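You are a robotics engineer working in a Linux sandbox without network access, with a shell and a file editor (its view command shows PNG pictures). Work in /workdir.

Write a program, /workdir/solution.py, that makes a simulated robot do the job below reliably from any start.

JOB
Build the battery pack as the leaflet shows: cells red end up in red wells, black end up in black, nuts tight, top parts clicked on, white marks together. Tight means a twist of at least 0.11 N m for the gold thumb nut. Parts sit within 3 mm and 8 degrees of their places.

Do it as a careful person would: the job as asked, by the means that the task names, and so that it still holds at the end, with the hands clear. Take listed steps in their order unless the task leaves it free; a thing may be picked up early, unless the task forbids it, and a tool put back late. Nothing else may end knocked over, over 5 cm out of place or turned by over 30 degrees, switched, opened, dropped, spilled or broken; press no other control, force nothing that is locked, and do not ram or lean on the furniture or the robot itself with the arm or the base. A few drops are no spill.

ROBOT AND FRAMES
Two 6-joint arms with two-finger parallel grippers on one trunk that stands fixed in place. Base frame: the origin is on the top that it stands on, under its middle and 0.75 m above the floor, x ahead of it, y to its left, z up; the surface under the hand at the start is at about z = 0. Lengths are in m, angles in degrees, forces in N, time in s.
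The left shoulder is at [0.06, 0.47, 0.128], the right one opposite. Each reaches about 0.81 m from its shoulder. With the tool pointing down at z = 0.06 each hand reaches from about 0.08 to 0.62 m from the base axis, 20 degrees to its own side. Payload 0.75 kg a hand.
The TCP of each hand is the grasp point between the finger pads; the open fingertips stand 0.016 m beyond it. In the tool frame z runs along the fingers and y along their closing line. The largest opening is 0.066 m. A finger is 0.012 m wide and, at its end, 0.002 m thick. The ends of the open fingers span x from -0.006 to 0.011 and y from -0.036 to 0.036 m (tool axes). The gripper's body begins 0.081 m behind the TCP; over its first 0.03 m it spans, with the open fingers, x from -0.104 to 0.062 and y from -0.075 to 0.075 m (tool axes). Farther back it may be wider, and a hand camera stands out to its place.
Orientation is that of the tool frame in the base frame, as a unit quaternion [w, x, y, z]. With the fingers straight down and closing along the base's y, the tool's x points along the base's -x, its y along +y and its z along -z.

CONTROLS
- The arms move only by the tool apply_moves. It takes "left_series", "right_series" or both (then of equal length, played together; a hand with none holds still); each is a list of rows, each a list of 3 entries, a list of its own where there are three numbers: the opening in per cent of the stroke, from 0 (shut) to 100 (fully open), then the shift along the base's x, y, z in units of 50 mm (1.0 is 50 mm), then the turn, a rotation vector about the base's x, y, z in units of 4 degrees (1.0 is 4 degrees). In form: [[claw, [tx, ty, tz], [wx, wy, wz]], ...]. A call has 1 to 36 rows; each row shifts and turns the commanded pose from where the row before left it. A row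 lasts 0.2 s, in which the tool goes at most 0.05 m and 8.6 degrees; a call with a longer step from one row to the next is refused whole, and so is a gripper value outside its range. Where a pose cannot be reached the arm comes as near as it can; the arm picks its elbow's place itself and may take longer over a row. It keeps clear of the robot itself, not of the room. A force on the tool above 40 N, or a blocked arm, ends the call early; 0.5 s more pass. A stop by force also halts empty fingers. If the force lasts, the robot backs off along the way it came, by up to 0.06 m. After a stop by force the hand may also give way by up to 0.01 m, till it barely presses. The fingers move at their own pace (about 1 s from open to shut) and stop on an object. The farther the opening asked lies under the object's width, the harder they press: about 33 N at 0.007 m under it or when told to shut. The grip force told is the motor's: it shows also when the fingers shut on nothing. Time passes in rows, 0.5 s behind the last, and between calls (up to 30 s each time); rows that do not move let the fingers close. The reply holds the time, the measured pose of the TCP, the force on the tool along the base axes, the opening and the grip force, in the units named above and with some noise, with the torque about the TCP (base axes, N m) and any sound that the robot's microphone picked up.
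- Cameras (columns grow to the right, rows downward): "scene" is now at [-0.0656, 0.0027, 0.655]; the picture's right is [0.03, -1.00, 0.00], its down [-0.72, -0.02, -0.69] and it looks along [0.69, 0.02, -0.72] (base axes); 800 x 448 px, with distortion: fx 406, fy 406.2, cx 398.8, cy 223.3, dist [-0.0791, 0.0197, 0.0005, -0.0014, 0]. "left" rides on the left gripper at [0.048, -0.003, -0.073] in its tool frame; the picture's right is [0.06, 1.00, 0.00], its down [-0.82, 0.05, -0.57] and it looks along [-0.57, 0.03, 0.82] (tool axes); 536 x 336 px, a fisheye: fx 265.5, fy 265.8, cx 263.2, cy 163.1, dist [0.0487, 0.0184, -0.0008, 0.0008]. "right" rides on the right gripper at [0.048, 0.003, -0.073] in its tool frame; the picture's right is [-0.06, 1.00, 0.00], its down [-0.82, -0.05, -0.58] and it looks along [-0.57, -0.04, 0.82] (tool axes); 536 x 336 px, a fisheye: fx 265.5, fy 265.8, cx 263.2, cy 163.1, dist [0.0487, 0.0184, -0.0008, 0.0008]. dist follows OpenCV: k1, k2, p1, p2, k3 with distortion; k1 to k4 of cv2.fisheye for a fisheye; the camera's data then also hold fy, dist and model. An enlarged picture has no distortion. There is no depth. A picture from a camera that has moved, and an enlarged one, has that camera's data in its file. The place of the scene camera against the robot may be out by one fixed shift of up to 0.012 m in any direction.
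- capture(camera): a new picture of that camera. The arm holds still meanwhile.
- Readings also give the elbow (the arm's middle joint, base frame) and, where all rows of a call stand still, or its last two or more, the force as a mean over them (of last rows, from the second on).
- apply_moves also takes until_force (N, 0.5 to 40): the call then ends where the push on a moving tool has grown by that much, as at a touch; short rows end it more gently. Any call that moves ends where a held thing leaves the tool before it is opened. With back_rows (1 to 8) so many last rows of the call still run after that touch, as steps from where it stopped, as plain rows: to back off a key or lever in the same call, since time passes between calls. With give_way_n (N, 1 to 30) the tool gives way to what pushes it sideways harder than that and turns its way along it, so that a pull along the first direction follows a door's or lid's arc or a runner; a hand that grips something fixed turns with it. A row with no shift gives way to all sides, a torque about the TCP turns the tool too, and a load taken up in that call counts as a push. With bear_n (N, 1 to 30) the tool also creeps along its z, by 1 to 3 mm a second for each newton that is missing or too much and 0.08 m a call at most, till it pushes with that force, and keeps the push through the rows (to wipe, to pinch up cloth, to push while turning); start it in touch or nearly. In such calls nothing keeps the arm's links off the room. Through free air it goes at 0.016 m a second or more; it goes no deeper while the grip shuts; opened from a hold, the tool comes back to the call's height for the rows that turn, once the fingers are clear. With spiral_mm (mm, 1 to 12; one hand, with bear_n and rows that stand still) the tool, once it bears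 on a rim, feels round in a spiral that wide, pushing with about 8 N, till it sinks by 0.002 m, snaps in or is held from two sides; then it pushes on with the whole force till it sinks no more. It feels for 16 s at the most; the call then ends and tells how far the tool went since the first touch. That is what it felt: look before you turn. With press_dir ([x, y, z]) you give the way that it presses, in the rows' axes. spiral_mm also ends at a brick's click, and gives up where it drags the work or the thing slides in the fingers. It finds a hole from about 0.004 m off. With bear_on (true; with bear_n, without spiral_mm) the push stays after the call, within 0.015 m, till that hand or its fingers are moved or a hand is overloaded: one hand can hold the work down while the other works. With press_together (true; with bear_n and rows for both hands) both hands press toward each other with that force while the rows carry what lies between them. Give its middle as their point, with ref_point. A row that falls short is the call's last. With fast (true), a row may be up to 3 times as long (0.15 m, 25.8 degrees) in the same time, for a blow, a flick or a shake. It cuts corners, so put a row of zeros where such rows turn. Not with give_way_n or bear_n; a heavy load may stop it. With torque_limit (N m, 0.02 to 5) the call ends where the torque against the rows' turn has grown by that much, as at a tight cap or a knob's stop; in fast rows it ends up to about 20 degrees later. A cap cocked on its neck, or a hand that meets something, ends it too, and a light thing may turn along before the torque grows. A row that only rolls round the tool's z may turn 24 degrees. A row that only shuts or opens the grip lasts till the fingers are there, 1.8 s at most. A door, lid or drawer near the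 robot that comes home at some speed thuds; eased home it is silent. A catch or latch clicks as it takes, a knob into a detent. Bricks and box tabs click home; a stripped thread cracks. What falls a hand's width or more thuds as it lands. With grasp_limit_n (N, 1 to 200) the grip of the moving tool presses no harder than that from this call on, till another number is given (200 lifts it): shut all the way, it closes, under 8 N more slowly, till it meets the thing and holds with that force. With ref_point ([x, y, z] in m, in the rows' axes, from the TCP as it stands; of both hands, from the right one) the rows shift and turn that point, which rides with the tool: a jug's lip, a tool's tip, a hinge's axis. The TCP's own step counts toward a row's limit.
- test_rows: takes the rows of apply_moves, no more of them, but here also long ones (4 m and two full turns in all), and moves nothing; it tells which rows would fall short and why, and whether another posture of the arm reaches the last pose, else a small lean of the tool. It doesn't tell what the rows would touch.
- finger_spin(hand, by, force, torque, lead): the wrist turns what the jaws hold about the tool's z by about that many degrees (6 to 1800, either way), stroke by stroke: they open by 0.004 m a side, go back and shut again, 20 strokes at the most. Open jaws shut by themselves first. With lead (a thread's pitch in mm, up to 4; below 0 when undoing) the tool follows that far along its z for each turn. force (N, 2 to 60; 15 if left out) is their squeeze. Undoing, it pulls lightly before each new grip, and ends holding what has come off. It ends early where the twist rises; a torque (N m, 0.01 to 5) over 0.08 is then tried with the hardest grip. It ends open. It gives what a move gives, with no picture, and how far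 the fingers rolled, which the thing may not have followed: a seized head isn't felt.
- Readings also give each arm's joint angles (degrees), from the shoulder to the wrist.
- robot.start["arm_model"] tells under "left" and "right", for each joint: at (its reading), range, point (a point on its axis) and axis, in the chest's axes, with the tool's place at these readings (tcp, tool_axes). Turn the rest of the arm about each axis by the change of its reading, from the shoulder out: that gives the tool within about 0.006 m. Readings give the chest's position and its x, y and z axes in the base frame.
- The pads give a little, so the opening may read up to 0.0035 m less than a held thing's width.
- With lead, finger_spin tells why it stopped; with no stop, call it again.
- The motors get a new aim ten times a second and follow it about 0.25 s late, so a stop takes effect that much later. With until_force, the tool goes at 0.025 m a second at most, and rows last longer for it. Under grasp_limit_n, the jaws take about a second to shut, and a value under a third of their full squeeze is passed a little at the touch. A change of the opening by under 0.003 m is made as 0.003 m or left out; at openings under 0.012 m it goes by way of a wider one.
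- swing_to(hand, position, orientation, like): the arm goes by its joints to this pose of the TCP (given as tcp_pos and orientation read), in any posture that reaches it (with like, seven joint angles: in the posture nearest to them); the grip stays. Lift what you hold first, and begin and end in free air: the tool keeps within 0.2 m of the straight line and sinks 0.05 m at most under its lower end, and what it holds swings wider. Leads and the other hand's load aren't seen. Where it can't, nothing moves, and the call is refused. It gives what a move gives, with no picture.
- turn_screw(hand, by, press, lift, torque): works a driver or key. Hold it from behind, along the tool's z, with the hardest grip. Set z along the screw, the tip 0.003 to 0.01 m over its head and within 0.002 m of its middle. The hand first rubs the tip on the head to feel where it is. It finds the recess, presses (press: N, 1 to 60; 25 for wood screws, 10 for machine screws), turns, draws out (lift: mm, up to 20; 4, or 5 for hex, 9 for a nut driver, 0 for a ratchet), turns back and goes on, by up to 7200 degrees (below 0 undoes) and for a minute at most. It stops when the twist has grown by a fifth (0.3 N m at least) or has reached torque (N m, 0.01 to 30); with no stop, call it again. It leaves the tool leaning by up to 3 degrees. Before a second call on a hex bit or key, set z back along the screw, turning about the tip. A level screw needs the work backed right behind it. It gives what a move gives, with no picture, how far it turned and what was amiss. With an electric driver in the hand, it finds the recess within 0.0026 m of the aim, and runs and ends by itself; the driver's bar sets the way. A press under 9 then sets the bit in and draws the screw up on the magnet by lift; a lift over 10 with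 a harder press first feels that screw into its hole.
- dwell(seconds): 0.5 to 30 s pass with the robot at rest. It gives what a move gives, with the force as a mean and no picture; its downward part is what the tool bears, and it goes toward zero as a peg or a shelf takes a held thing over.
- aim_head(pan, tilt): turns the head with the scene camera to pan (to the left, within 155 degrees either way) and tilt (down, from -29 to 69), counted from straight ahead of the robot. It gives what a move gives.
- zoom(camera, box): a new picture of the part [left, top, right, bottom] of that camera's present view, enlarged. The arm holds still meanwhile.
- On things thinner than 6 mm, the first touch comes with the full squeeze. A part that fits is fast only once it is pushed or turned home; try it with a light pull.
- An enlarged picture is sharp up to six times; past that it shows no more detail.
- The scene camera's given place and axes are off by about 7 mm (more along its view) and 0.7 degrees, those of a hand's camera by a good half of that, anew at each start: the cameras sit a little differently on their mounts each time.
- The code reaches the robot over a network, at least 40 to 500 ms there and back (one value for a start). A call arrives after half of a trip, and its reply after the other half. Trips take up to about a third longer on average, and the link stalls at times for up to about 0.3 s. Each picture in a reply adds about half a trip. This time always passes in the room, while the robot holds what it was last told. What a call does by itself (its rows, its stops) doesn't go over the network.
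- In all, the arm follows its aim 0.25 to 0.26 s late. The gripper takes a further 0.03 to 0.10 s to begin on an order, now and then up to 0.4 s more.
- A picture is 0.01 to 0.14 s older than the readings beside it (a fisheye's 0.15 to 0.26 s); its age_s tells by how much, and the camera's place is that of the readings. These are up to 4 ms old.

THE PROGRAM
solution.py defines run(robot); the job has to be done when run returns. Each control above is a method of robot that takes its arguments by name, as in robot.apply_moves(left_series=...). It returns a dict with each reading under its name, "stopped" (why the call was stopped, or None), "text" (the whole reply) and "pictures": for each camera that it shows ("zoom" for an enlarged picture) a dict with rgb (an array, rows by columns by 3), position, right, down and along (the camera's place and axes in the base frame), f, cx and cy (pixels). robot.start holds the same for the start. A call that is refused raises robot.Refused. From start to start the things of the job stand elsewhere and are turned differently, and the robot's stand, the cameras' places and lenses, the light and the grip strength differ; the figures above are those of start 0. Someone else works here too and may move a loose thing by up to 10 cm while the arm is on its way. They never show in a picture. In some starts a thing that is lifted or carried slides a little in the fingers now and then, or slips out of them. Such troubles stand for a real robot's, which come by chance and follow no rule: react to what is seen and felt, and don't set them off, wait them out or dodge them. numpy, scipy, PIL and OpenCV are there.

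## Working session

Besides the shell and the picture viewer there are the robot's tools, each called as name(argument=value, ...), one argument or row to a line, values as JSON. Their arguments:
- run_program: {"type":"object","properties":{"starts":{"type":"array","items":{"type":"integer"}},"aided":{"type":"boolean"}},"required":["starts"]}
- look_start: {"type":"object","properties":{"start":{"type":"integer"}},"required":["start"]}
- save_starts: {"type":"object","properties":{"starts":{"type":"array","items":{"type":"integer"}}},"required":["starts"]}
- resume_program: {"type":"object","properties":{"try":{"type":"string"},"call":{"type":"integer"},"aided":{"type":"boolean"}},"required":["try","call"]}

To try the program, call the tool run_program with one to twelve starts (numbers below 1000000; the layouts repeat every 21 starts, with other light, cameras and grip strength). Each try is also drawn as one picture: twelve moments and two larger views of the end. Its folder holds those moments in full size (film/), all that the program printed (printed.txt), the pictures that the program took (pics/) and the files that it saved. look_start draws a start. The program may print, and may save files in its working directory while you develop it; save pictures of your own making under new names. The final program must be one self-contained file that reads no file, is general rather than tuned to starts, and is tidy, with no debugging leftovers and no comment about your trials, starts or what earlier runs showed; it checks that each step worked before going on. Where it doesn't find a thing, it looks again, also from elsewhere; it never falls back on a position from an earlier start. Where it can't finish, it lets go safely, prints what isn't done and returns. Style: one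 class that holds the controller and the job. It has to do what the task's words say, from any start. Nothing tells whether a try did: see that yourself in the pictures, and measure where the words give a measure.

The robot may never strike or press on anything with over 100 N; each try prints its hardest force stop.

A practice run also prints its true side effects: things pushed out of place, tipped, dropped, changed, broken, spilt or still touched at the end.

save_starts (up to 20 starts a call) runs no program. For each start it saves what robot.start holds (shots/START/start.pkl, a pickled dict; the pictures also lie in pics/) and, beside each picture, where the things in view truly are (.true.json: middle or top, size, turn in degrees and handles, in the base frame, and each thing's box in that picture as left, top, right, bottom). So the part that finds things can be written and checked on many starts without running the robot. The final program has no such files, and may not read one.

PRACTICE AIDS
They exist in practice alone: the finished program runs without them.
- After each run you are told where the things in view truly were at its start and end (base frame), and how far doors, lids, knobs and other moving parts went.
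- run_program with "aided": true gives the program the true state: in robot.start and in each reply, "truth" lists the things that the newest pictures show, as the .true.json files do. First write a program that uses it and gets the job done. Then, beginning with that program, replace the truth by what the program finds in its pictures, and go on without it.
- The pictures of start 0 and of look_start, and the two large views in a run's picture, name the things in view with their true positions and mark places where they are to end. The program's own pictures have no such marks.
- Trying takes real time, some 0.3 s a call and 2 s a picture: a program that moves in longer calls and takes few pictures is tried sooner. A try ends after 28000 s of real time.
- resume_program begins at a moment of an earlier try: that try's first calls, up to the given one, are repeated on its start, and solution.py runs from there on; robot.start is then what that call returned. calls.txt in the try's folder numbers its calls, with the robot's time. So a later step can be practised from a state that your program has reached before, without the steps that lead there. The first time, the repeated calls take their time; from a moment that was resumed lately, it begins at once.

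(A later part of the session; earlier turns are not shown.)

run_program(
  starts=[1,4,7,8,9,11,12,17,19],
  aided=true,
)

```text
start 1: the program ran to its end; ended at 15 s after 11 calls; force stops 0; side effects: none; picture: runs/009_start1/film.png
truly, at the start (base frame, m): pack cell middle [0.625, -0.14, 0.038], turned 90.0 degrees; pack cell middle [0.625, -0.195, 0.038], turned 90.0 degrees; pack cell middle [0.622, -0.354, 0.038], turned 45.0 degrees; pack cell middle [0.48, -0.1, 0.038], turned -65.0 degrees; pack cell middle [0.565, -0.195, 0.038], turned 90.0 degrees; pack cell middle [0.552, -0.33, 0.038], turned -171.0 degrees; cell spacer frame middle [0.465, -0.22, 0.022], turned 90.0 degrees; cell link middle [0.648, 0.163, 0.016], turned 125.0 degrees; cell link middle [0.593, 0.252, 0.016], turned 163.0 degrees; cell link middle [0.597, 0.339, 0.016], turned -26.0 degrees; pack cover middle [0.547, 0.455, 0.017], turned -7.0 degrees; gold thumb nut middle [0.629, -0.306, 0.012], turned 114.0 degrees; gold thumb nut middle [0.587, 0.401, 0.012], turned -133.0 degrees; balance module middle [0.457, -0.029, 0.011], turned 80.0 degrees; green plug-in fuse middle [0.54, 0.28, 0.021], turned 90.0 degrees; yellow dust cap middle [0.539, 0.37, 0.013], turned -99.0 degrees
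truly, at the end (base frame, m): pack cell middle [0.625, -0.14, 0.038], turned 90.0 degrees; pack cell middle [0.625, -0.195, 0.038], turned 90.0 degrees; pack cell middle [0.622, -0.354, 0.038], turned 45.0 degrees; pack cell middle [0.48, -0.1, 0.038], turned -65.0 degrees; pack cell middle [0.565, -0.195, 0.038], turned 90.0 degrees; pack cell middle [0.552, -0.33, 0.038], turned -171.0 degrees; cell spacer frame middle [0.465, -0.22, 0.022], turned 90.0 degrees; cell link middle [0.648, 0.163, 0.016], turned 125.0 degrees; cell link middle [0.593, 0.252, 0.016], turned 163.0 degrees; cell link middle [0.597, 0.339, 0.016], turned -26.0 degrees; pack cover middle [0.547, 0.455, 0.017], turned -7.0 degrees; gold thumb nut middle [0.629, -0.306, 0.012], turned 114.0 degrees; gold thumb nut middle [0.587, 0.401, 0.012], turned -133.0 degrees; balance module middle [0.457, -0.029, 0.011], turned 80.0 degrees; green plug-in fuse middle [0.54, 0.28, 0.021], turned 90.0 degrees; yellow dust cap middle [0.539, 0.37, 0.013], turned -99.0 degrees

start 4: the program ran to its end; ended at 13 s after 11 calls; force stops 0; side effects: none; picture: runs/009_start4/film.png
truly, at the start (base frame, m): pack cell middle [0.525, -0.14, 0.038], turned 90.0 degrees; pack cell middle [0.525, -0.195, 0.038], turned 90.0 degrees; pack cell middle [0.484, -0.331, 0.038], turned 127.0 degrees; pack cell middle [0.369, -0.072, 0.038], turned 124.0 degrees; pack cell middle [0.465, -0.195, 0.038], turned 90.0 degrees; pack cell middle [0.441, -0.341, 0.038], turned 132.0 degrees; cell spacer frame middle [0.365, -0.22, 0.022], turned 90.0 degrees; cell link middle [0.547, -0.022, 0.016], turned 92.0 degrees; cell link middle [0.459, 0.222, 0.016], turned 4.0 degrees; cell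 link middle [0.515, 0.416, 0.016], turned 157.0 degrees; pack cover middle [0.301, 0.305, 0.02], turned -178.0 degrees; gold thumb nut middle [0.567, -0.353, 0.012], turned 159.0 degrees; gold thumb nut middle [0.414, 0.408, 0.012], turned 5.0 degrees; balance module middle [0.489, 0.168, 0.011], turned 125.0 degrees; green plug-in fuse middle [0.358, 0.416, 0.01], turned -49.0 degrees; yellow dust cap middle [0.495, 0.355, 0.013], turned -31.0 degrees
truly, at the end (base frame, m): pack cell middle [0.525, -0.14, 0.038], turned 90.0 degrees; pack cell middle [0.525, -0.195, 0.038], turned 90.0 degrees; pack cell middle [0.484, -0.331, 0.038], turned 127.0 degrees; pack cell middle [0.369, -0.072, 0.038], turned 124.0 degrees; pack cell middle [0.465, -0.195, 0.038], turned 90.0 degrees; pack cell middle [0.441, -0.341, 0.038], turned 132.0 degrees; cell spacer frame middle [0.365, -0.22, 0.022], turned 90.0 degrees; cell link middle [0.547, -0.022, 0.016], turned 92.0 degrees; cell link middle [0.459, 0.222, 0.016], turned 4.0 degrees; cell link middle [0.515, 0.416, 0.016], turned 157.0 degrees; pack cover middle [0.301, 0.305, 0.02], turned -178.0 degrees; gold thumb nut middle [0.567, -0.353, 0.012], turned 159.0 degrees; gold thumb nut middle [0.414, 0.408, 0.012], turned 5.0 degrees; balance module middle [0.489, 0.168, 0.011], turned 125.0 degrees; green plug-in fuse middle [0.358, 0.416, 0.01], turned -49.0 degrees; yellow dust cap middle [0.495, 0.355, 0.013], turned -31.0 degrees

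start 7: the program ran to its end; ended at 16 s after 11 calls; force stops 0; side effects: none; picture: runs/009_start7/film.png
truly, at the start (base frame, m): pack cell middle [0.625, -0.14, 0.038], turned 90.0 degrees; pack cell middle [0.625, -0.195, 0.038], turned 90.0 degrees; pack cell middle [0.635, -0.3, 0.038], turned 167.0 degrees; pack cell middle [0.451, 0.029, 0.038], turned -19.0 degrees; pack cell middle [0.565, -0.195, 0.038], turned 90.0 degrees; pack cell middle [0.53, -0.327, 0.038], turned 51.0 degrees; cell spacer frame middle [0.465, -0.22, 0.022], turned 90.0 degrees; cell link middle [0.435, 0.137, 0.016], turned -55.0 degrees; cell link middle [0.564, 0.24, 0.016], turned -102.0 degrees; cell link middle [0.592, 0.325, 0.016], turned 22.0 degrees; pack cover middle [0.417, 0.318, 0.022], turned -80.0 degrees; gold thumb nut middle [0.633, -0.366, 0.012], turned 167.0 degrees; gold thumb nut middle [0.575, 0.459, 0.009], turned 125.0 degrees; balance module middle [0.656, 0.129, 0.011], turned -95.0 degrees; green plug-in fuse middle [0.663, 0.36, 0.011], turned -68.0 degrees; yellow dust cap middle [0.508, 0.416, 0.013], turned 147.0 degrees
truly, at the end (base frame, m): pack cell middle [0.625, -0.14, 0.038], turned 90.0 degrees; pack cell middle [0.625, -0.195, 0.038], turned 90.0 degrees; pack cell middle [0.635, -0.3, 0.038], turned 167.0 degrees; pack cell middle [0.451, 0.029, 0.038], turned -19.0 degrees; pack cell middle [0.565, -0.195, 0.038], turned 90.0 degrees; pack cell middle [0.53, -0.327, 0.038], turned 51.0 degrees; cell spacer frame middle [0.465, -0.22, 0.022], turned 90.0 degrees; cell link middle [0.435, 0.137, 0.016], turned -55.0 degrees; cell link middle [0.564, 0.24, 0.016], turned -102.0 degrees; cell link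 middle [0.592, 0.325, 0.016], turned 22.0 degrees; pack cover middle [0.417, 0.318, 0.022], turned -80.0 degrees; gold thumb nut middle [0.633, -0.366, 0.012], turned 167.0 degrees; gold thumb nut middle [0.575, 0.459, 0.009], turned 125.0 degrees; balance module middle [0.656, 0.129, 0.011], turned -95.0 degrees; green plug-in fuse middle [0.663, 0.36, 0.011], turned -68.0 degrees; yellow dust cap middle [0.508, 0.416, 0.013], turned 147.0 degrees

start 8: the program ran to its end; ended at 15 s after 11 calls; force stops 0; side effects: none; picture: runs/009_start8/film.png
truly, at the start (base frame, m): pack cell middle [0.603, -0.065, 0.038], turned 145.0 degrees; pack cell middle [0.575, -0.195, 0.038], turned 90.0 degrees; pack cell middle [0.575, -0.25, 0.038], turned 90.0 degrees; pack cell middle [0.45, -0.091, 0.038], turned -49.0 degrees; pack cell middle [0.515, -0.195, 0.038], turned 90.0 degrees; pack cell middle [0.462, -0.331, 0.038], turned 1.0 degrees; cell spacer frame middle [0.415, -0.22, 0.022], turned 90.0 degrees; cell link middle [0.445, 0.181, 0.016], turned 16.0 degrees; cell link middle [0.376, 0.187, 0.016], turned -13.0 degrees; cell link middle [0.552, 0.293, 0.016], turned 0.0 degrees; pack cover middle [0.371, 0.363, 0.021], turned 173.0 degrees; gold thumb nut middle [0.565, -0.32, 0.012], turned 90.0 degrees; gold thumb nut middle [0.528, 0.43, 0.012], turned 39.0 degrees; balance module middle [0.398, 0.024, 0.011], turned 145.0 degrees; green plug-in fuse middle [0.506, 0.314, 0.01], turned 161.0 degrees; yellow dust cap middle [0.516, 0.379, 0.013], turned 147.0 degrees
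truly, at the end (base frame, m): pack cell middle [0.603, -0.065, 0.038], turned 145.0 degrees; pack cell middle [0.575, -0.195, 0.038], turned 90.0 degrees; pack cell middle [0.575, -0.25, 0.038], turned 90.0 degrees; pack cell middle [0.45, -0.091, 0.038], turned -49.0 degrees; pack cell middle [0.515, -0.195, 0.038], turned 90.0 degrees; pack cell middle [0.462, -0.331, 0.038], turned 1.0 degrees; cell spacer frame middle [0.415, -0.22, 0.022], turned 90.0 degrees; cell link middle [0.445, 0.181, 0.016], turned 16.0 degrees; cell link middle [0.376, 0.187, 0.016], turned -13.0 degrees; cell link middle [0.552, 0.293, 0.016], turned 0.0 degrees; pack cover middle [0.371, 0.363, 0.021], turned 173.0 degrees; gold thumb nut middle [0.565, -0.32, 0.012], turned 90.0 degrees; gold thumb nut middle [0.528, 0.43, 0.012], turned 39.0 degrees; balance module middle [0.398, 0.024, 0.011], turned 145.0 degrees; green plug-in fuse middle [0.506, 0.314, 0.01], turned 161.0 degrees; yellow dust cap middle [0.516, 0.379, 0.013], turned 147.0 degrees

start 9: the program ran to its end; ended at 13 s after 11 calls; force stops 0; side effects: none; picture: runs/009_start9/film.png
truly, at the start (base frame, m): pack cell middle [0.575, -0.14, 0.038], turned 90.0 degrees; pack cell middle [0.575, -0.195, 0.038], turned 90.0 degrees; pack cell middle [0.564, -0.327, 0.038], turned 12.0 degrees; pack cell middle [0.387, 0.059, 0.038], turned -54.0 degrees; pack cell middle [0.515, -0.195, 0.038], turned 90.0 degrees; pack cell middle [0.521, -0.29, 0.038], turned -177.0 degrees; cell spacer frame middle [0.415, -0.22, 0.022], turned 90.0 degrees; cell link middle [0.433, 0.195, 0.016], turned -119.0 degrees; cell link middle [0.416, 0.261, 0.016], turned -71.0 degrees; cell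 link middle [0.512, 0.426, 0.016], turned 82.0 degrees; pack cover middle [0.432, 0.43, 0.019], turned -94.0 degrees; gold thumb nut middle [0.639, -0.41, 0.007], turned 20.0 degrees; balance module middle [0.561, 0.199, 0.011], turned -84.0 degrees; green plug-in fuse middle [0.585, 0.43, 0.011], turned 32.0 degrees; yellow dust cap middle [0.592, 0.342, 0.013], turned 6.0 degrees; battery pack leaflet middle [0.224, 0.09, 0.133], turned 90.0 degrees
truly, at the end (base frame, m): pack cell middle [0.575, -0.14, 0.038], turned 90.0 degrees; pack cell middle [0.575, -0.195, 0.038], turned 90.0 degrees; pack cell middle [0.564, -0.327, 0.038], turned 12.0 degrees; pack cell middle [0.387, 0.059, 0.038], turned -54.0 degrees; pack cell middle [0.515, -0.195, 0.038], turned 90.0 degrees; pack cell middle [0.521, -0.29, 0.038], turned -177.0 degrees; cell spacer frame middle [0.415, -0.22, 0.022], turned 90.0 degrees; cell link middle [0.433, 0.195, 0.016], turned -119.0 degrees; cell link middle [0.416, 0.261, 0.016], turned -71.0 degrees; cell link middle [0.512, 0.426, 0.016], turned 82.0 degrees; pack cover middle [0.432, 0.43, 0.019], turned -94.0 degrees; gold thumb nut middle [0.639, -0.41, 0.007], turned 20.0 degrees; gold thumb nut middle [0.58, 0.469, 0.007], turned -166.0 degrees; balance module middle [0.561, 0.199, 0.011], turned -84.0 degrees; green plug-in fuse middle [0.585, 0.43, 0.011], turned 32.0 degrees; yellow dust cap middle [0.592, 0.342, 0.013], turned 6.0 degrees

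start 11: the program ran to its end; ended at 11 s after 11 calls; force stops 0; side effects: none; picture: runs/009_start11/film.png
truly, at the start (base frame, m): pack cell middle [0.652, -0.087, 0.038], turned -45.0 degrees; pack cell middle [0.625, -0.195, 0.038], turned 90.0 degrees; pack cell middle [0.625, -0.25, 0.038], turned 90.0 degrees; pack cell middle [0.451, 0.112, 0.038], turned 171.0 degrees; pack cell middle [0.565, -0.195, 0.038], turned 90.0 degrees; pack cell middle [0.565, -0.25, 0.038], turned 90.0 degrees; cell spacer frame middle [0.465, -0.22, 0.022], turned 90.0 degrees; cell link middle [0.438, 0.05, 0.016], turned 2.0 degrees; cell link middle [0.68, 0.143, 0.015], turned -106.0 degrees; cell link middle [0.612, 0.333, 0.016], turned 117.0 degrees; pack cover middle [0.46, 0.28, 0.025], turned 90.0 degrees; gold thumb nut middle [0.624, -0.329, 0.012], turned 18.0 degrees; gold thumb nut middle [0.547, 0.425, 0.012], turned -85.0 degrees; balance module middle [0.699, 0.408, 0.006], turned -87.0 degrees; green plug-in fuse middle [0.503, 0.395, 0.01], turned 14.0 degrees; yellow dust cap middle [0.547, 0.389, 0.013], turned 73.0 degrees
truly, at the end (base frame, m): pack cell middle [0.652, -0.087, 0.038], turned -45.0 degrees; pack cell middle [0.625, -0.195, 0.038], turned 90.0 degrees; pack cell middle [0.625, -0.25, 0.038], turned 90.0 degrees; pack cell middle [0.451, 0.112, 0.038], turned 171.0 degrees; pack cell middle [0.565, -0.195, 0.038], turned 90.0 degrees; pack cell middle [0.565, -0.25, 0.038], turned 90.0 degrees; cell spacer frame middle [0.465, -0.22, 0.022], turned 90.0 degrees; cell link middle [0.438, 0.05, 0.016], turned 2.0 degrees; cell link middle [0.68, 0.143, 0.015], turned -106.0 degrees; cell link middle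 [0.612, 0.333, 0.016], turned 117.0 degrees; pack cover middle [0.46, 0.28, 0.025], turned 90.0 degrees; gold thumb nut middle [0.624, -0.329, 0.012], turned 18.0 degrees; gold thumb nut middle [0.547, 0.425, 0.012], turned -85.0 degrees; balance module middle [0.699, 0.408, 0.006], turned -87.0 degrees; green plug-in fuse middle [0.503, 0.395, 0.01], turned 14.0 degrees; yellow dust cap middle [0.547, 0.389, 0.013], turned 73.0 degrees

start 12: the program crashed; ended at 17 s after 11 calls; force stops 0; side effects: none; picture: runs/009_start12/film.png
truly, at the start (base frame, m): pack cell middle [0.575, -0.102, 0.038], turned 179.0 degrees; pack cell middle [0.575, -0.195, 0.038], turned 90.0 degrees; pack cell middle [0.554, -0.292, 0.038], turned -170.0 degrees; pack cell middle [0.397, 0.048, 0.038], turned -123.0 degrees; pack cell middle [0.515, -0.195, 0.038], turned 90.0 degrees; pack cell middle [0.513, -0.339, 0.038], turned 76.0 degrees; cell spacer frame middle [0.415, -0.22, 0.022], turned 90.0 degrees; cell link middle [0.383, 0.096, 0.016], turned -101.0 degrees; cell link middle [0.61, 0.16, 0.016], turned -1.0 degrees; cell link middle [0.565, 0.31, 0.016], turned 90.0 degrees; pack cover middle [0.421, 0.406, 0.02], turned 86.0 degrees; gold thumb nut middle [0.622, 0.462, 0.007], turned 74.0 degrees; balance module middle [0.383, -0.026, 0.011], turned 79.0 degrees; green plug-in fuse middle [0.519, 0.391, 0.01], turned -37.0 degrees; yellow dust cap middle [0.507, 0.336, 0.013], turned -2.0 degrees; battery pack leaflet middle [0.213, 0.095, 0.133], turned 85.0 degrees
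truly, at the end (base frame, m): pack cell middle [0.575, -0.102, 0.038], turned 179.0 degrees; pack cell middle [0.575, -0.195, 0.038], turned 90.0 degrees; pack cell middle [0.554, -0.292, 0.038], turned -170.0 degrees; pack cell middle [0.397, 0.048, 0.038], turned -123.0 degrees; pack cell middle [0.515, -0.195, 0.038], turned 90.0 degrees; pack cell middle [0.513, -0.339, 0.038], turned 76.0 degrees; cell spacer frame middle [0.415, -0.22, 0.022], turned 90.0 degrees; cell link middle [0.383, 0.096, 0.016], turned -101.0 degrees; cell link middle [0.61, 0.16, 0.016], turned -1.0 degrees; cell link middle [0.565, 0.31, 0.016], turned 90.0 degrees; pack cover middle [0.421, 0.406, 0.02], turned 86.0 degrees; gold thumb nut middle [0.59, -0.309, 0.012], turned 15.0 degrees; gold thumb nut middle [0.622, 0.462, 0.007], turned 74.0 degrees; balance module middle [0.383, -0.026, 0.011], turned 79.0 degrees; green plug-in fuse middle [0.519, 0.391, 0.01], turned -37.0 degrees; yellow dust cap middle [0.507, 0.336, 0.013], turned -2.0 degrees
Traceback (most recent call last):
  File "solution.py", line 656, in run
    z([330,330,250],700,.9,'arm')
    ~^^^^^^^^^^^^^^^^^^^^^^^^^^^^
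  File "solution.py", line 651, in z
    px=np.clip(px,half,[800,448]-half); x.keep(robot.zoom(camera='scene',box=[int(v) for v in np.r_[px-half,px+half]]),tag)
                                               ~~~~~~~~~~^^^^^^^^^^^^^^^^^^^^^^^^^^^^^^^^^^^^^^^^^^^^^^^^^^^^^^^^^^^^^
Refused: -2 is not a number from 0 to 448

start 17: the program ran to its end; ended at 19 s after 11 calls; force stops 0; side effects: none; picture: runs/009_start17/film.png
truly, at the start (base frame, m): pack cell middle [0.508, -0.098, 0.038], turned 168.0 degrees; pack cell middle [0.525, -0.195, 0.038], turned 90.0 degrees; pack cell middle [0.525, -0.25, 0.038], turned 90.0 degrees; pack cell middle [0.349, 0.072, 0.038], turned -167.0 degrees; pack cell middle [0.465, -0.195, 0.038], turned 90.0 degrees; pack cell middle [0.435, -0.317, 0.038], turned 146.0 degrees; cell spacer frame middle [0.365, -0.22, 0.022], turned 90.0 degrees; cell link middle [0.58, 0.175, 0.015], turned 84.0 degrees; cell link middle [0.58, 0.263, 0.015], turned -94.0 degrees; cell link middle [0.545, 0.4, 0.016], turned -100.0 degrees; pack cover middle [0.335, 0.343, 0.024], turned -17.0 degrees; gold thumb nut middle [0.528, -0.317, 0.012], turned 138.0 degrees; gold thumb nut middle [0.382, 0.409, 0.012], turned -148.0 degrees; balance module middle [0.44, 0.2, 0.011], turned 90.0 degrees; green plug-in fuse middle [0.534, 0.472, 0.005], turned -11.0 degrees; yellow dust cap middle [0.486, 0.403, 0.013], turned -154.0 degrees
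truly, at the end (base frame, m): pack cell middle [0.508, -0.098, 0.038], turned 168.0 degrees; pack cell middle [0.525, -0.195, 0.038], turned 90.0 degrees; pack cell middle [0.525, -0.25, 0.038], turned 90.0 degrees; pack cell middle [0.349, 0.072, 0.038], turned -167.0 degrees; pack cell middle [0.465, -0.195, 0.038], turned 90.0 degrees; pack cell middle [0.435, -0.317, 0.038], turned 146.0 degrees; cell spacer frame middle [0.365, -0.22, 0.022], turned 90.0 degrees; cell link middle [0.58, 0.175, 0.015], turned 84.0 degrees; cell link middle [0.58, 0.263, 0.015], turned -94.0 degrees; cell link middle [0.545, 0.4, 0.016], turned -100.0 degrees; pack cover middle [0.335, 0.343, 0.024], turned -17.0 degrees; gold thumb nut middle [0.528, -0.317, 0.012], turned 138.0 degrees; gold thumb nut middle [0.382, 0.409, 0.012], turned -148.0 degrees; balance module middle [0.44, 0.2, 0.011], turned 90.0 degrees; green plug-in fuse middle [0.534, 0.472, 0.005], turned -11.0 degrees; yellow dust cap middle [0.486, 0.403, 0.013], turned -154.0 degrees

start 19: the program ran to its end; ended at 13 s after 11 calls; force stops 0; side effects: none; picture: runs/009_start19/film.png
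truly, at the start (base frame, m): pack cell middle [0.597, -0.063, 0.038], turned -85.0 degrees; pack cell middle [0.575, -0.195, 0.038], turned 90.0 degrees; pack cell middle [0.552, -0.327, 0.038], turned -118.0 degrees; pack cell middle [0.405, 0.095, 0.038], turned 128.0 degrees; pack cell middle [0.515, -0.195, 0.038], turned 90.0 degrees; pack cell middle [0.515, -0.25, 0.038], turned 90.0 degrees; cell spacer frame middle [0.415, -0.22, 0.022], turned 90.0 degrees; cell link middle [0.393, 0.05, 0.016], turned -97.0 degrees; cell link middle [0.529, 0.272, 0.016], turned 51.0 degrees; cell link middle [0.56, 0.334, 0.016], turned -94.0 degrees; pack cover middle [0.522, 0.455, 0.017], turned 149.0 degrees; gold thumb nut middle [0.59, -0.461, 0.007], turned -19.0 degrees; gold thumb nut middle [0.612, 0.282, 0.012], turned 169.0 degrees; balance module middle [0.428, 0.257, 0.011], turned -40.0 degrees; green plug-in fuse middle [0.368, 0.307, 0.011], turned 77.0 degrees; yellow dust cap middle [0.44, 0.303, 0.013], turned -7.0 degrees
truly, at the end (base frame, m): pack cell middle [0.597, -0.063, 0.038], turned -85.0 degrees; pack cell middle [0.575, -0.195, 0.038], turned 90.0 degrees; pack cell middle [0.552, -0.327, 0.038], turned -118.0 degrees; pack cell middle [0.405, 0.095, 0.038], turned 128.0 degrees; pack cell middle [0.515, -0.195, 0.038], turned 90.0 degrees; pack cell middle [0.515, -0.25, 0.038], turned 90.0 degrees; cell spacer frame middle [0.415, -0.22, 0.022], turned 90.0 degrees; cell link middle [0.393, 0.05, 0.016], turned -97.0 degrees; cell link middle [0.529, 0.272, 0.016], turned 51.0 degrees; cell link middle [0.56, 0.334, 0.016], turned -94.0 degrees; pack cover middle [0.522, 0.455, 0.017], turned 149.0 degrees; gold thumb nut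 middle [0.59, -0.461, 0.007], turned -19.0 degrees; gold thumb nut middle [0.612, 0.282, 0.012], turned 169.0 degrees; balance module middle [0.428, 0.257, 0.011], turned -40.0 degrees; green plug-in fuse middle [0.368, 0.307, 0.011], turned 77.0 degrees; yellow dust cap middle [0.44, 0.303, 0.013], turned -7.0 degrees
```

```bash
cd /workdir; ls; wc -l src/* dev/*; cat src/10_geometry.py
```

```text
dev
mont.py
pics
runs
shots
solution.py
src
start0
tr.py
v
  292 src/10_geometry.py
   60 src/20_arm.py
   97 src/25_parts.py
  264 src/30_vision.py
    0 dev/P.json
    0 dev/P_new.json
   13 dev/a1.py
   10 dev/a2.py
   28 dev/a3.py
   10 dev/a4.py
   20 dev/a5.py
   13 dev/a6.py
   15 dev/ae.py
   33 dev/ba0.py
   38 dev/ba1.py
   69 dev/ba2.py
   51 dev/base0.py
   22 dev/e1.py
   16 dev/e2.py
   33 dev/e3.py
   17 dev/e4.py
   14 dev/e5.py
   36 dev/fg.py
   55 dev/fg2.py
   27 dev/kin0.py
    4 dev/lib.py
   46 dev/models.py
    8 dev/ov.py
   27 dev/x1.py
 1318 total
"""Builds the six-cell battery pack with two arms, guided by models of the parts fitted to the pictures.

Lengths are in mm and angles in degrees; a pose is a 4 x 4 matrix.
"""
import itertools
from types import SimpleNamespace as Record

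import cv2
import numpy as np
from scipy.linalg import block_diag
from scipy.spatial import ConvexHull
from scipy.spatial.transform import Rotation

norm, inverse = np.linalg.norm, np.linalg.inv
X, Y, Z = np.eye(3)


# ---------------------------------------------------------------- geometry

def unit(v):
    return v / (norm(v, axis=-1, keepdims=True) + 1e-12)


def turn(vector):
    """The rotation matrix of a rotation vector in degrees."""
    return cv2.Rodrigues(np.radians(np.asarray(vector, float)))[0]


def turn_vector(R):
    return Rotation.from_matrix(R).as_rotvec(degrees=True)


def pose(p=(0, 0, 0), R=None):
    T = np.eye(4)
    T[:3, 3] = p
    if R is not None:
        T[:3, :3] = R
    return T


def place(T, points):
    """Points carried by a pose, or by each pose of a stack."""
    shift = T[..., None, :3, 3] if T.ndim > 2 else T[:3, 3]
    return np.asarray(points, float) @ np.swapaxes(T[..., :3, :3], -1, -2) + shift


def hinge(axis, degrees, at=(0, 0, 0)):
    """The poses at a point that are turned by one or many angles about axis 0, 1 or 2."""
    a = np.radians(degrees)
    T = np.tile(pose(at), np.shape(a) + (1, 1))
    i, j = (axis + 1) % 3, (axis + 2) % 3
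    T[..., i, i] = T[..., j, j] = np.cos(a)
    T[..., j, i], T[..., i, j] = np.sin(a), -np.sin(a)
    return T


def shifted(T, by):
    return pose(by) @ T


def about(point, vector):
    """The motion that turns about a point."""
    R = turn(vector)
    return pose(point - R @ point, R)


def angle(a, b):
    return np.degrees(np.arccos(np.clip(unit(a) @ unit(b), -1, 1)))


def wrap(degrees, period=360):
    return (degrees + period / 2) % period - period / 2


def heading(v):
    return np.degrees(np.arctan2(v[1], v[0]))


def turn_onto(a, b):
    """The rotation vector that takes direction a to direction b."""
    return unit(np.cross(a, b)) * angle(a, b)


def twist_between(A, B):
    """The shift and the rotation vector that take pose A to pose B."""
    return np.r_[B[:3, 3] - A[:3, 3], turn_vector(B[:3, :3] @ A[:3, :3].T)]


def twisted(T, twist):
    return pose(T[:3, 3] + twist[:3], turn(twist[3:]) @ T[:3, :3])


def between(A, B, share):
    return twisted(A, share * twist_between(A, B))


def apart(A, B):
    """The distance and the angle between two poses."""
    return norm(twist_between(A, B).reshape(2, 3), axis=1)


def tool(azimuth, lean):
    """A tool orientation whose fingers close level and lean from straight down toward an azimuth."""
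    return turn(azimuth * Z) @ turn(-lean * Y) @ np.diag([-1.0, 1, -1])


def ramp(value, low, high):
    return np.clip((value - low) / (high - low), 0, 1)


# ---------------------------------------------------------------- solids

RED, ORANGE, YELLOW, GREEN, TEAL, BLUE, BLACK, GREY, WHITE, STEEL, MAT, ANY = range(12)
BRIGHTNESS = np.array([1, 1, 1, 1, 1, 1, 0.25, 1, 2.2, 1, 1, 1])


def box(colour, x, y, z, half_x, half_y):
    """A box about x, y that spans the pair of heights z."""
    return 'box', (x - half_x, y - half_y, z[0], x + half_x, y + half_y, z[1], colour)


def tube(colour, x, y, z, radius, bore=0):
    """An upright cylinder or tube about x, y that spans the pair of heights z."""
    return 'tube', (x, y, z[0], z[1], radius, bore, colour)


def hull(colour, corners):
    return 'hull', (np.array(corners, float), colour)


def frame(colour, x, y, z, half_x, half_y, wall):
    """The four walls of a rectangular socket."""
    return ([box(colour, x + s * (half_x - wall / 2), y, z, wall / 2, half_y) for s in (-1, 1)]
            + [box(colour, x, y + s * (half_y - wall / 2), z, half_x, wall / 2) for s in (-1, 1)])


def solid(*pieces):
    """A shape made of boxes, tubes and convex hulls, with points and tangents along its edges."""
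    shape = Record(boxes=np.array([p for k, p in pieces if k == 'box'], float).reshape(-1, 7),
                   tubes=np.array([p for k, p in pieces if k == 'tube'], float).reshape(-1, 7), hulls=[])
    lines, points, tangents = [], [], []
    for b in shape.boxes:
        corners = np.array(list(itertools.product(*zip(b[:3], b[3:6]))))
        lines += [corners[[i, i | bit]] for i in range(8) for bit in (1, 2, 4) if not i & bit]
    for corners, colour in (p for k, p in pieces if k == 'hull'):
        faces = ConvexHull(corners)
        shape.hulls.append((np.unique(faces.equations.round(6), axis=0), colour))
        lines += [corners[list(pair)] for pair in
                  sorted({pair for face in faces.simplices for pair in itertools.combinations(sorted(face), 2)})]
    for a, b in lines:
        n = int(np.clip(norm(b - a) / 2.37, 2, 40))
        points.append(a + np.outer((np.arange(n) + 0.7) / (n + 0.4), b - a))
        tangents.append(np.tile(unit(b - a), (n, 1)))
    a = np.linspace(0, 2 * np.pi, 32, endpoint=False)
    for x, y, low, high, radius, bore, _ in shape.tubes:
        for r, z in itertools.product((radius, bore) if bore else (radius,), (low, high)):
            points.append(np.c_[x + r * np.cos(a), y + r * np.sin(a), z + 0 * a])
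            tangents.append(np.c_[-np.sin(a), np.cos(a), 0 * a])
    shape.points, shape.tangents = np.vstack(points), np.vstack(tangents)
    shape.low, shape.high = shape.points.min(0), shape.points.max(0)
    shape.middle, shape.radius = (shape.low + shape.high) / 2, norm(shape.high - shape.low) / 2
    return shape


def thinned(points, spacing):
    return points[np.unique(points // spacing, axis=0, return_index=True)[1]]


def skin(shape, spacing):
    """Points spread over the surface of a shape made of boxes."""
    points = []
    for b in shape.boxes:
        lines = [np.linspace(low, high, int((high - low) / spacing) + 2) for low, high in zip(b[:3], b[3:6])]
        grid = np.stack(np.meshgrid(*lines), -1).reshape(-1, 3)
        points.append(grid[((grid == b[:3]) | (grid == b[3:6])).any(1)])
    return np.vstack(points)


def body(shape, T, **more):
    return Record(shape=shape, T=T, **more)


def middle(thing):
    return place(thing.T, thing.shape.middle)


def gaps(points, bodies, within=40):
    """How far each point lies from the nearest of the bodies, up to a limit."""
    flat = points.reshape(-1, 3)
    nearest = np.full(len(flat), float(within))
    low, high = flat.min(0), flat.max(0)
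    for thing in bodies:
        if norm(middle(thing) - np.clip(middle(thing), low, high)) < thing.shape.radius + within:
            local = place(inverse(thing.T), flat)
            near = np.flatnonzero(((local > thing.shape.low - within) & (local < thing.shape.high + within)).all(1))
            nearest[near] = np.minimum(nearest[near], distance_to(thing.shape, local[near]))
    return nearest.reshape(points.shape[:-1])


def outline(shape, eye):
    """The shape's edge points and tangents, with the flanks of its cylinders as seen from the eye."""
    points, tangents = [shape.points], [shape.tangents]
    share = np.linspace(0.08, 0.92, 12)
    for x, y, low, high, radius, _, _ in shape.tubes:
        distance = np.hypot(eye[0] - x, eye[1] - y)
        if distance > radius and high - low > 2:
            for side in (-1, 1):
                a = np.arctan2(eye[1] - y, eye[0] - x) + side * np.arccos(radius / distance)
                foot = [x + 1.002 * radius * np.cos(a), y + 1.002 * radius * np.sin(a), low]
                points.append(foot + np.outer(share * (high - low), Z))
                tangents.append(np.tile(Z, (len(share), 1)))
    return np.vstack(points), np.vstack(tangents)


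def distance_to(shape, points):
    """How far points in the shape's frame lie outside it."""
    nearest = np.full(len(points), np.inf)
    for b in shape.boxes:
        beyond = np.maximum(b[:3] - points, points - b[3:6])
        nearest = np.minimum(nearest, norm(np.maximum(beyond, 0), axis=1) + np.minimum(beyond.max(1), 0))
    for x, y, low, high, radius, bore, _ in shape.tubes:
        out = np.hypot(points[:, 0] - x, points[:, 1] - y)
        side = np.maximum(out - radius, bore - out) if bore else out - radius
        end = np.maximum(low - points[:, 2], points[:, 2] - high)
        outside = np.hypot(np.maximum(side, 0), np.maximum(end, 0))
        nearest = np.minimum(nearest, outside + np.minimum(np.maximum(side, end), 0))
    for planes, _ in shape.hulls:
        nearest = np.minimum(nearest, (points @ planes[:, :3].T + planes[:, 3]).max(1))
    return nearest


def cast_shape(shape, eye, rays):
    """Depth, colour and normal where rays from the eye first meet the shape, all in its own frame."""
    rays = np.where(np.abs(rays) < 1e-9, 1e-9, rays)
    depth, colour, normal = np.full(len(rays), np.inf), np.full(len(rays), ANY), np.zeros(rays.shape)
    rows = np.arange(len(rays))

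    def take(t, colours, normals_of):
        k = t.argmin(1)
        hit = t[rows, k] < depth
        depth[hit], colour[hit] = t[rows, k][hit], colours[k[hit]]
        normal[hit] = normals_of(rows[hit], k[hit])

    if len(shape.boxes):
        a, b = ((shape.boxes[:, i:i + 3] - eye) / rays[:, None] for i in (0, 3))
        enter, leave = np.minimum(a, b), np.maximum(a, b).min(2)
        first = enter.max(2)
        take(np.where((first < leave) & (first > 0), first, np.inf), shape.boxes[:, 6],
             lambda i, k: -np.sign(rays[i]) * np.eye(3)[enter[i, k].argmax(1)])
    if len(shape.tubes):
        t = shape.tubes
        off = eye[:2] - t[:, :2]
        flat = (rays[:, :2] ** 2).sum(1)[:, None]
        nearest = -(rays[:, :2] @ off.T) / flat
        miss = (off ** 2).sum(1) - nearest ** 2 * flat
        outer, inner = (np.sqrt(np.maximum(t[:, i] ** 2 - miss, 0) / flat) for i in (4, 5))
        a, b = ((t[:, i] - eye[2]) / rays[:, 2:] for i in (2, 3))
        cap = np.minimum(a, b)
        first, leave = np.maximum(cap, nearest - outer), np.minimum(np.maximum(a, b), nearest + outer)
        in_bore = np.abs(first - nearest) < inner
        first = np.where(in_bore, nearest + inner, first)

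        def tube_normals(i, k):
            wall = unit(off[k] + first[i, k, None] * rays[i, :2]) * np.where(in_bore[i, k], -1, 1)[:, None]
            return np.where((first[i, k] == cap[i, k])[:, None], -np.sign(rays[i]) * Z, np.c_[wall, 0 * i])

        take(np.where((first < leave) & (first > 0), first, np.inf), t[:, 6], tube_normals)
    for planes, paint in shape.hulls:
        slope = rays @ planes[:, :3].T
        cross = -(planes[:, :3] @ eye + planes[:, 3]) / np.where(slope == 0, 1e-12, slope)
        enter = np.where(slope < 0, cross, -np.inf)
        first, leave = enter.max(1), np.where(slope < 0, np.inf, cross).min(1)
        take(np.where((first < leave) & (first > 0), first, np.inf)[:, None], np.array([paint]),
             lambda i, k: planes[enter[i].argmax(1), :3])
    return depth, colour, normal


def cast(bodies, eye, rays):
    """Depth, colour, normal and index of the body that each unit ray from the eye meets first."""
    depth, colour = np.full(len(rays), np.inf), np.full(len(rays), ANY)
    normal, which = np.zeros(rays.shape), np.full(len(rays), -1)
    for index, thing in enumerate(bodies):
        to_middle = middle(thing) - eye
        near = np.flatnonzero(to_middle @ to_middle - (rays @ to_middle) ** 2 < thing.shape.radius ** 2)
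        if len(near):
            d, c, n = cast_shape(thing.shape, place(inverse(thing.T), eye), rays[near] @ thing.T[:3, :3])
            front = d < depth[near]
            i = near[front]
            depth[i], colour[i], normal[i], which[i] = d[front], c[front], n[front] @ thing.T[:3, :3].T, index
    return depth, colour, normal, which
```

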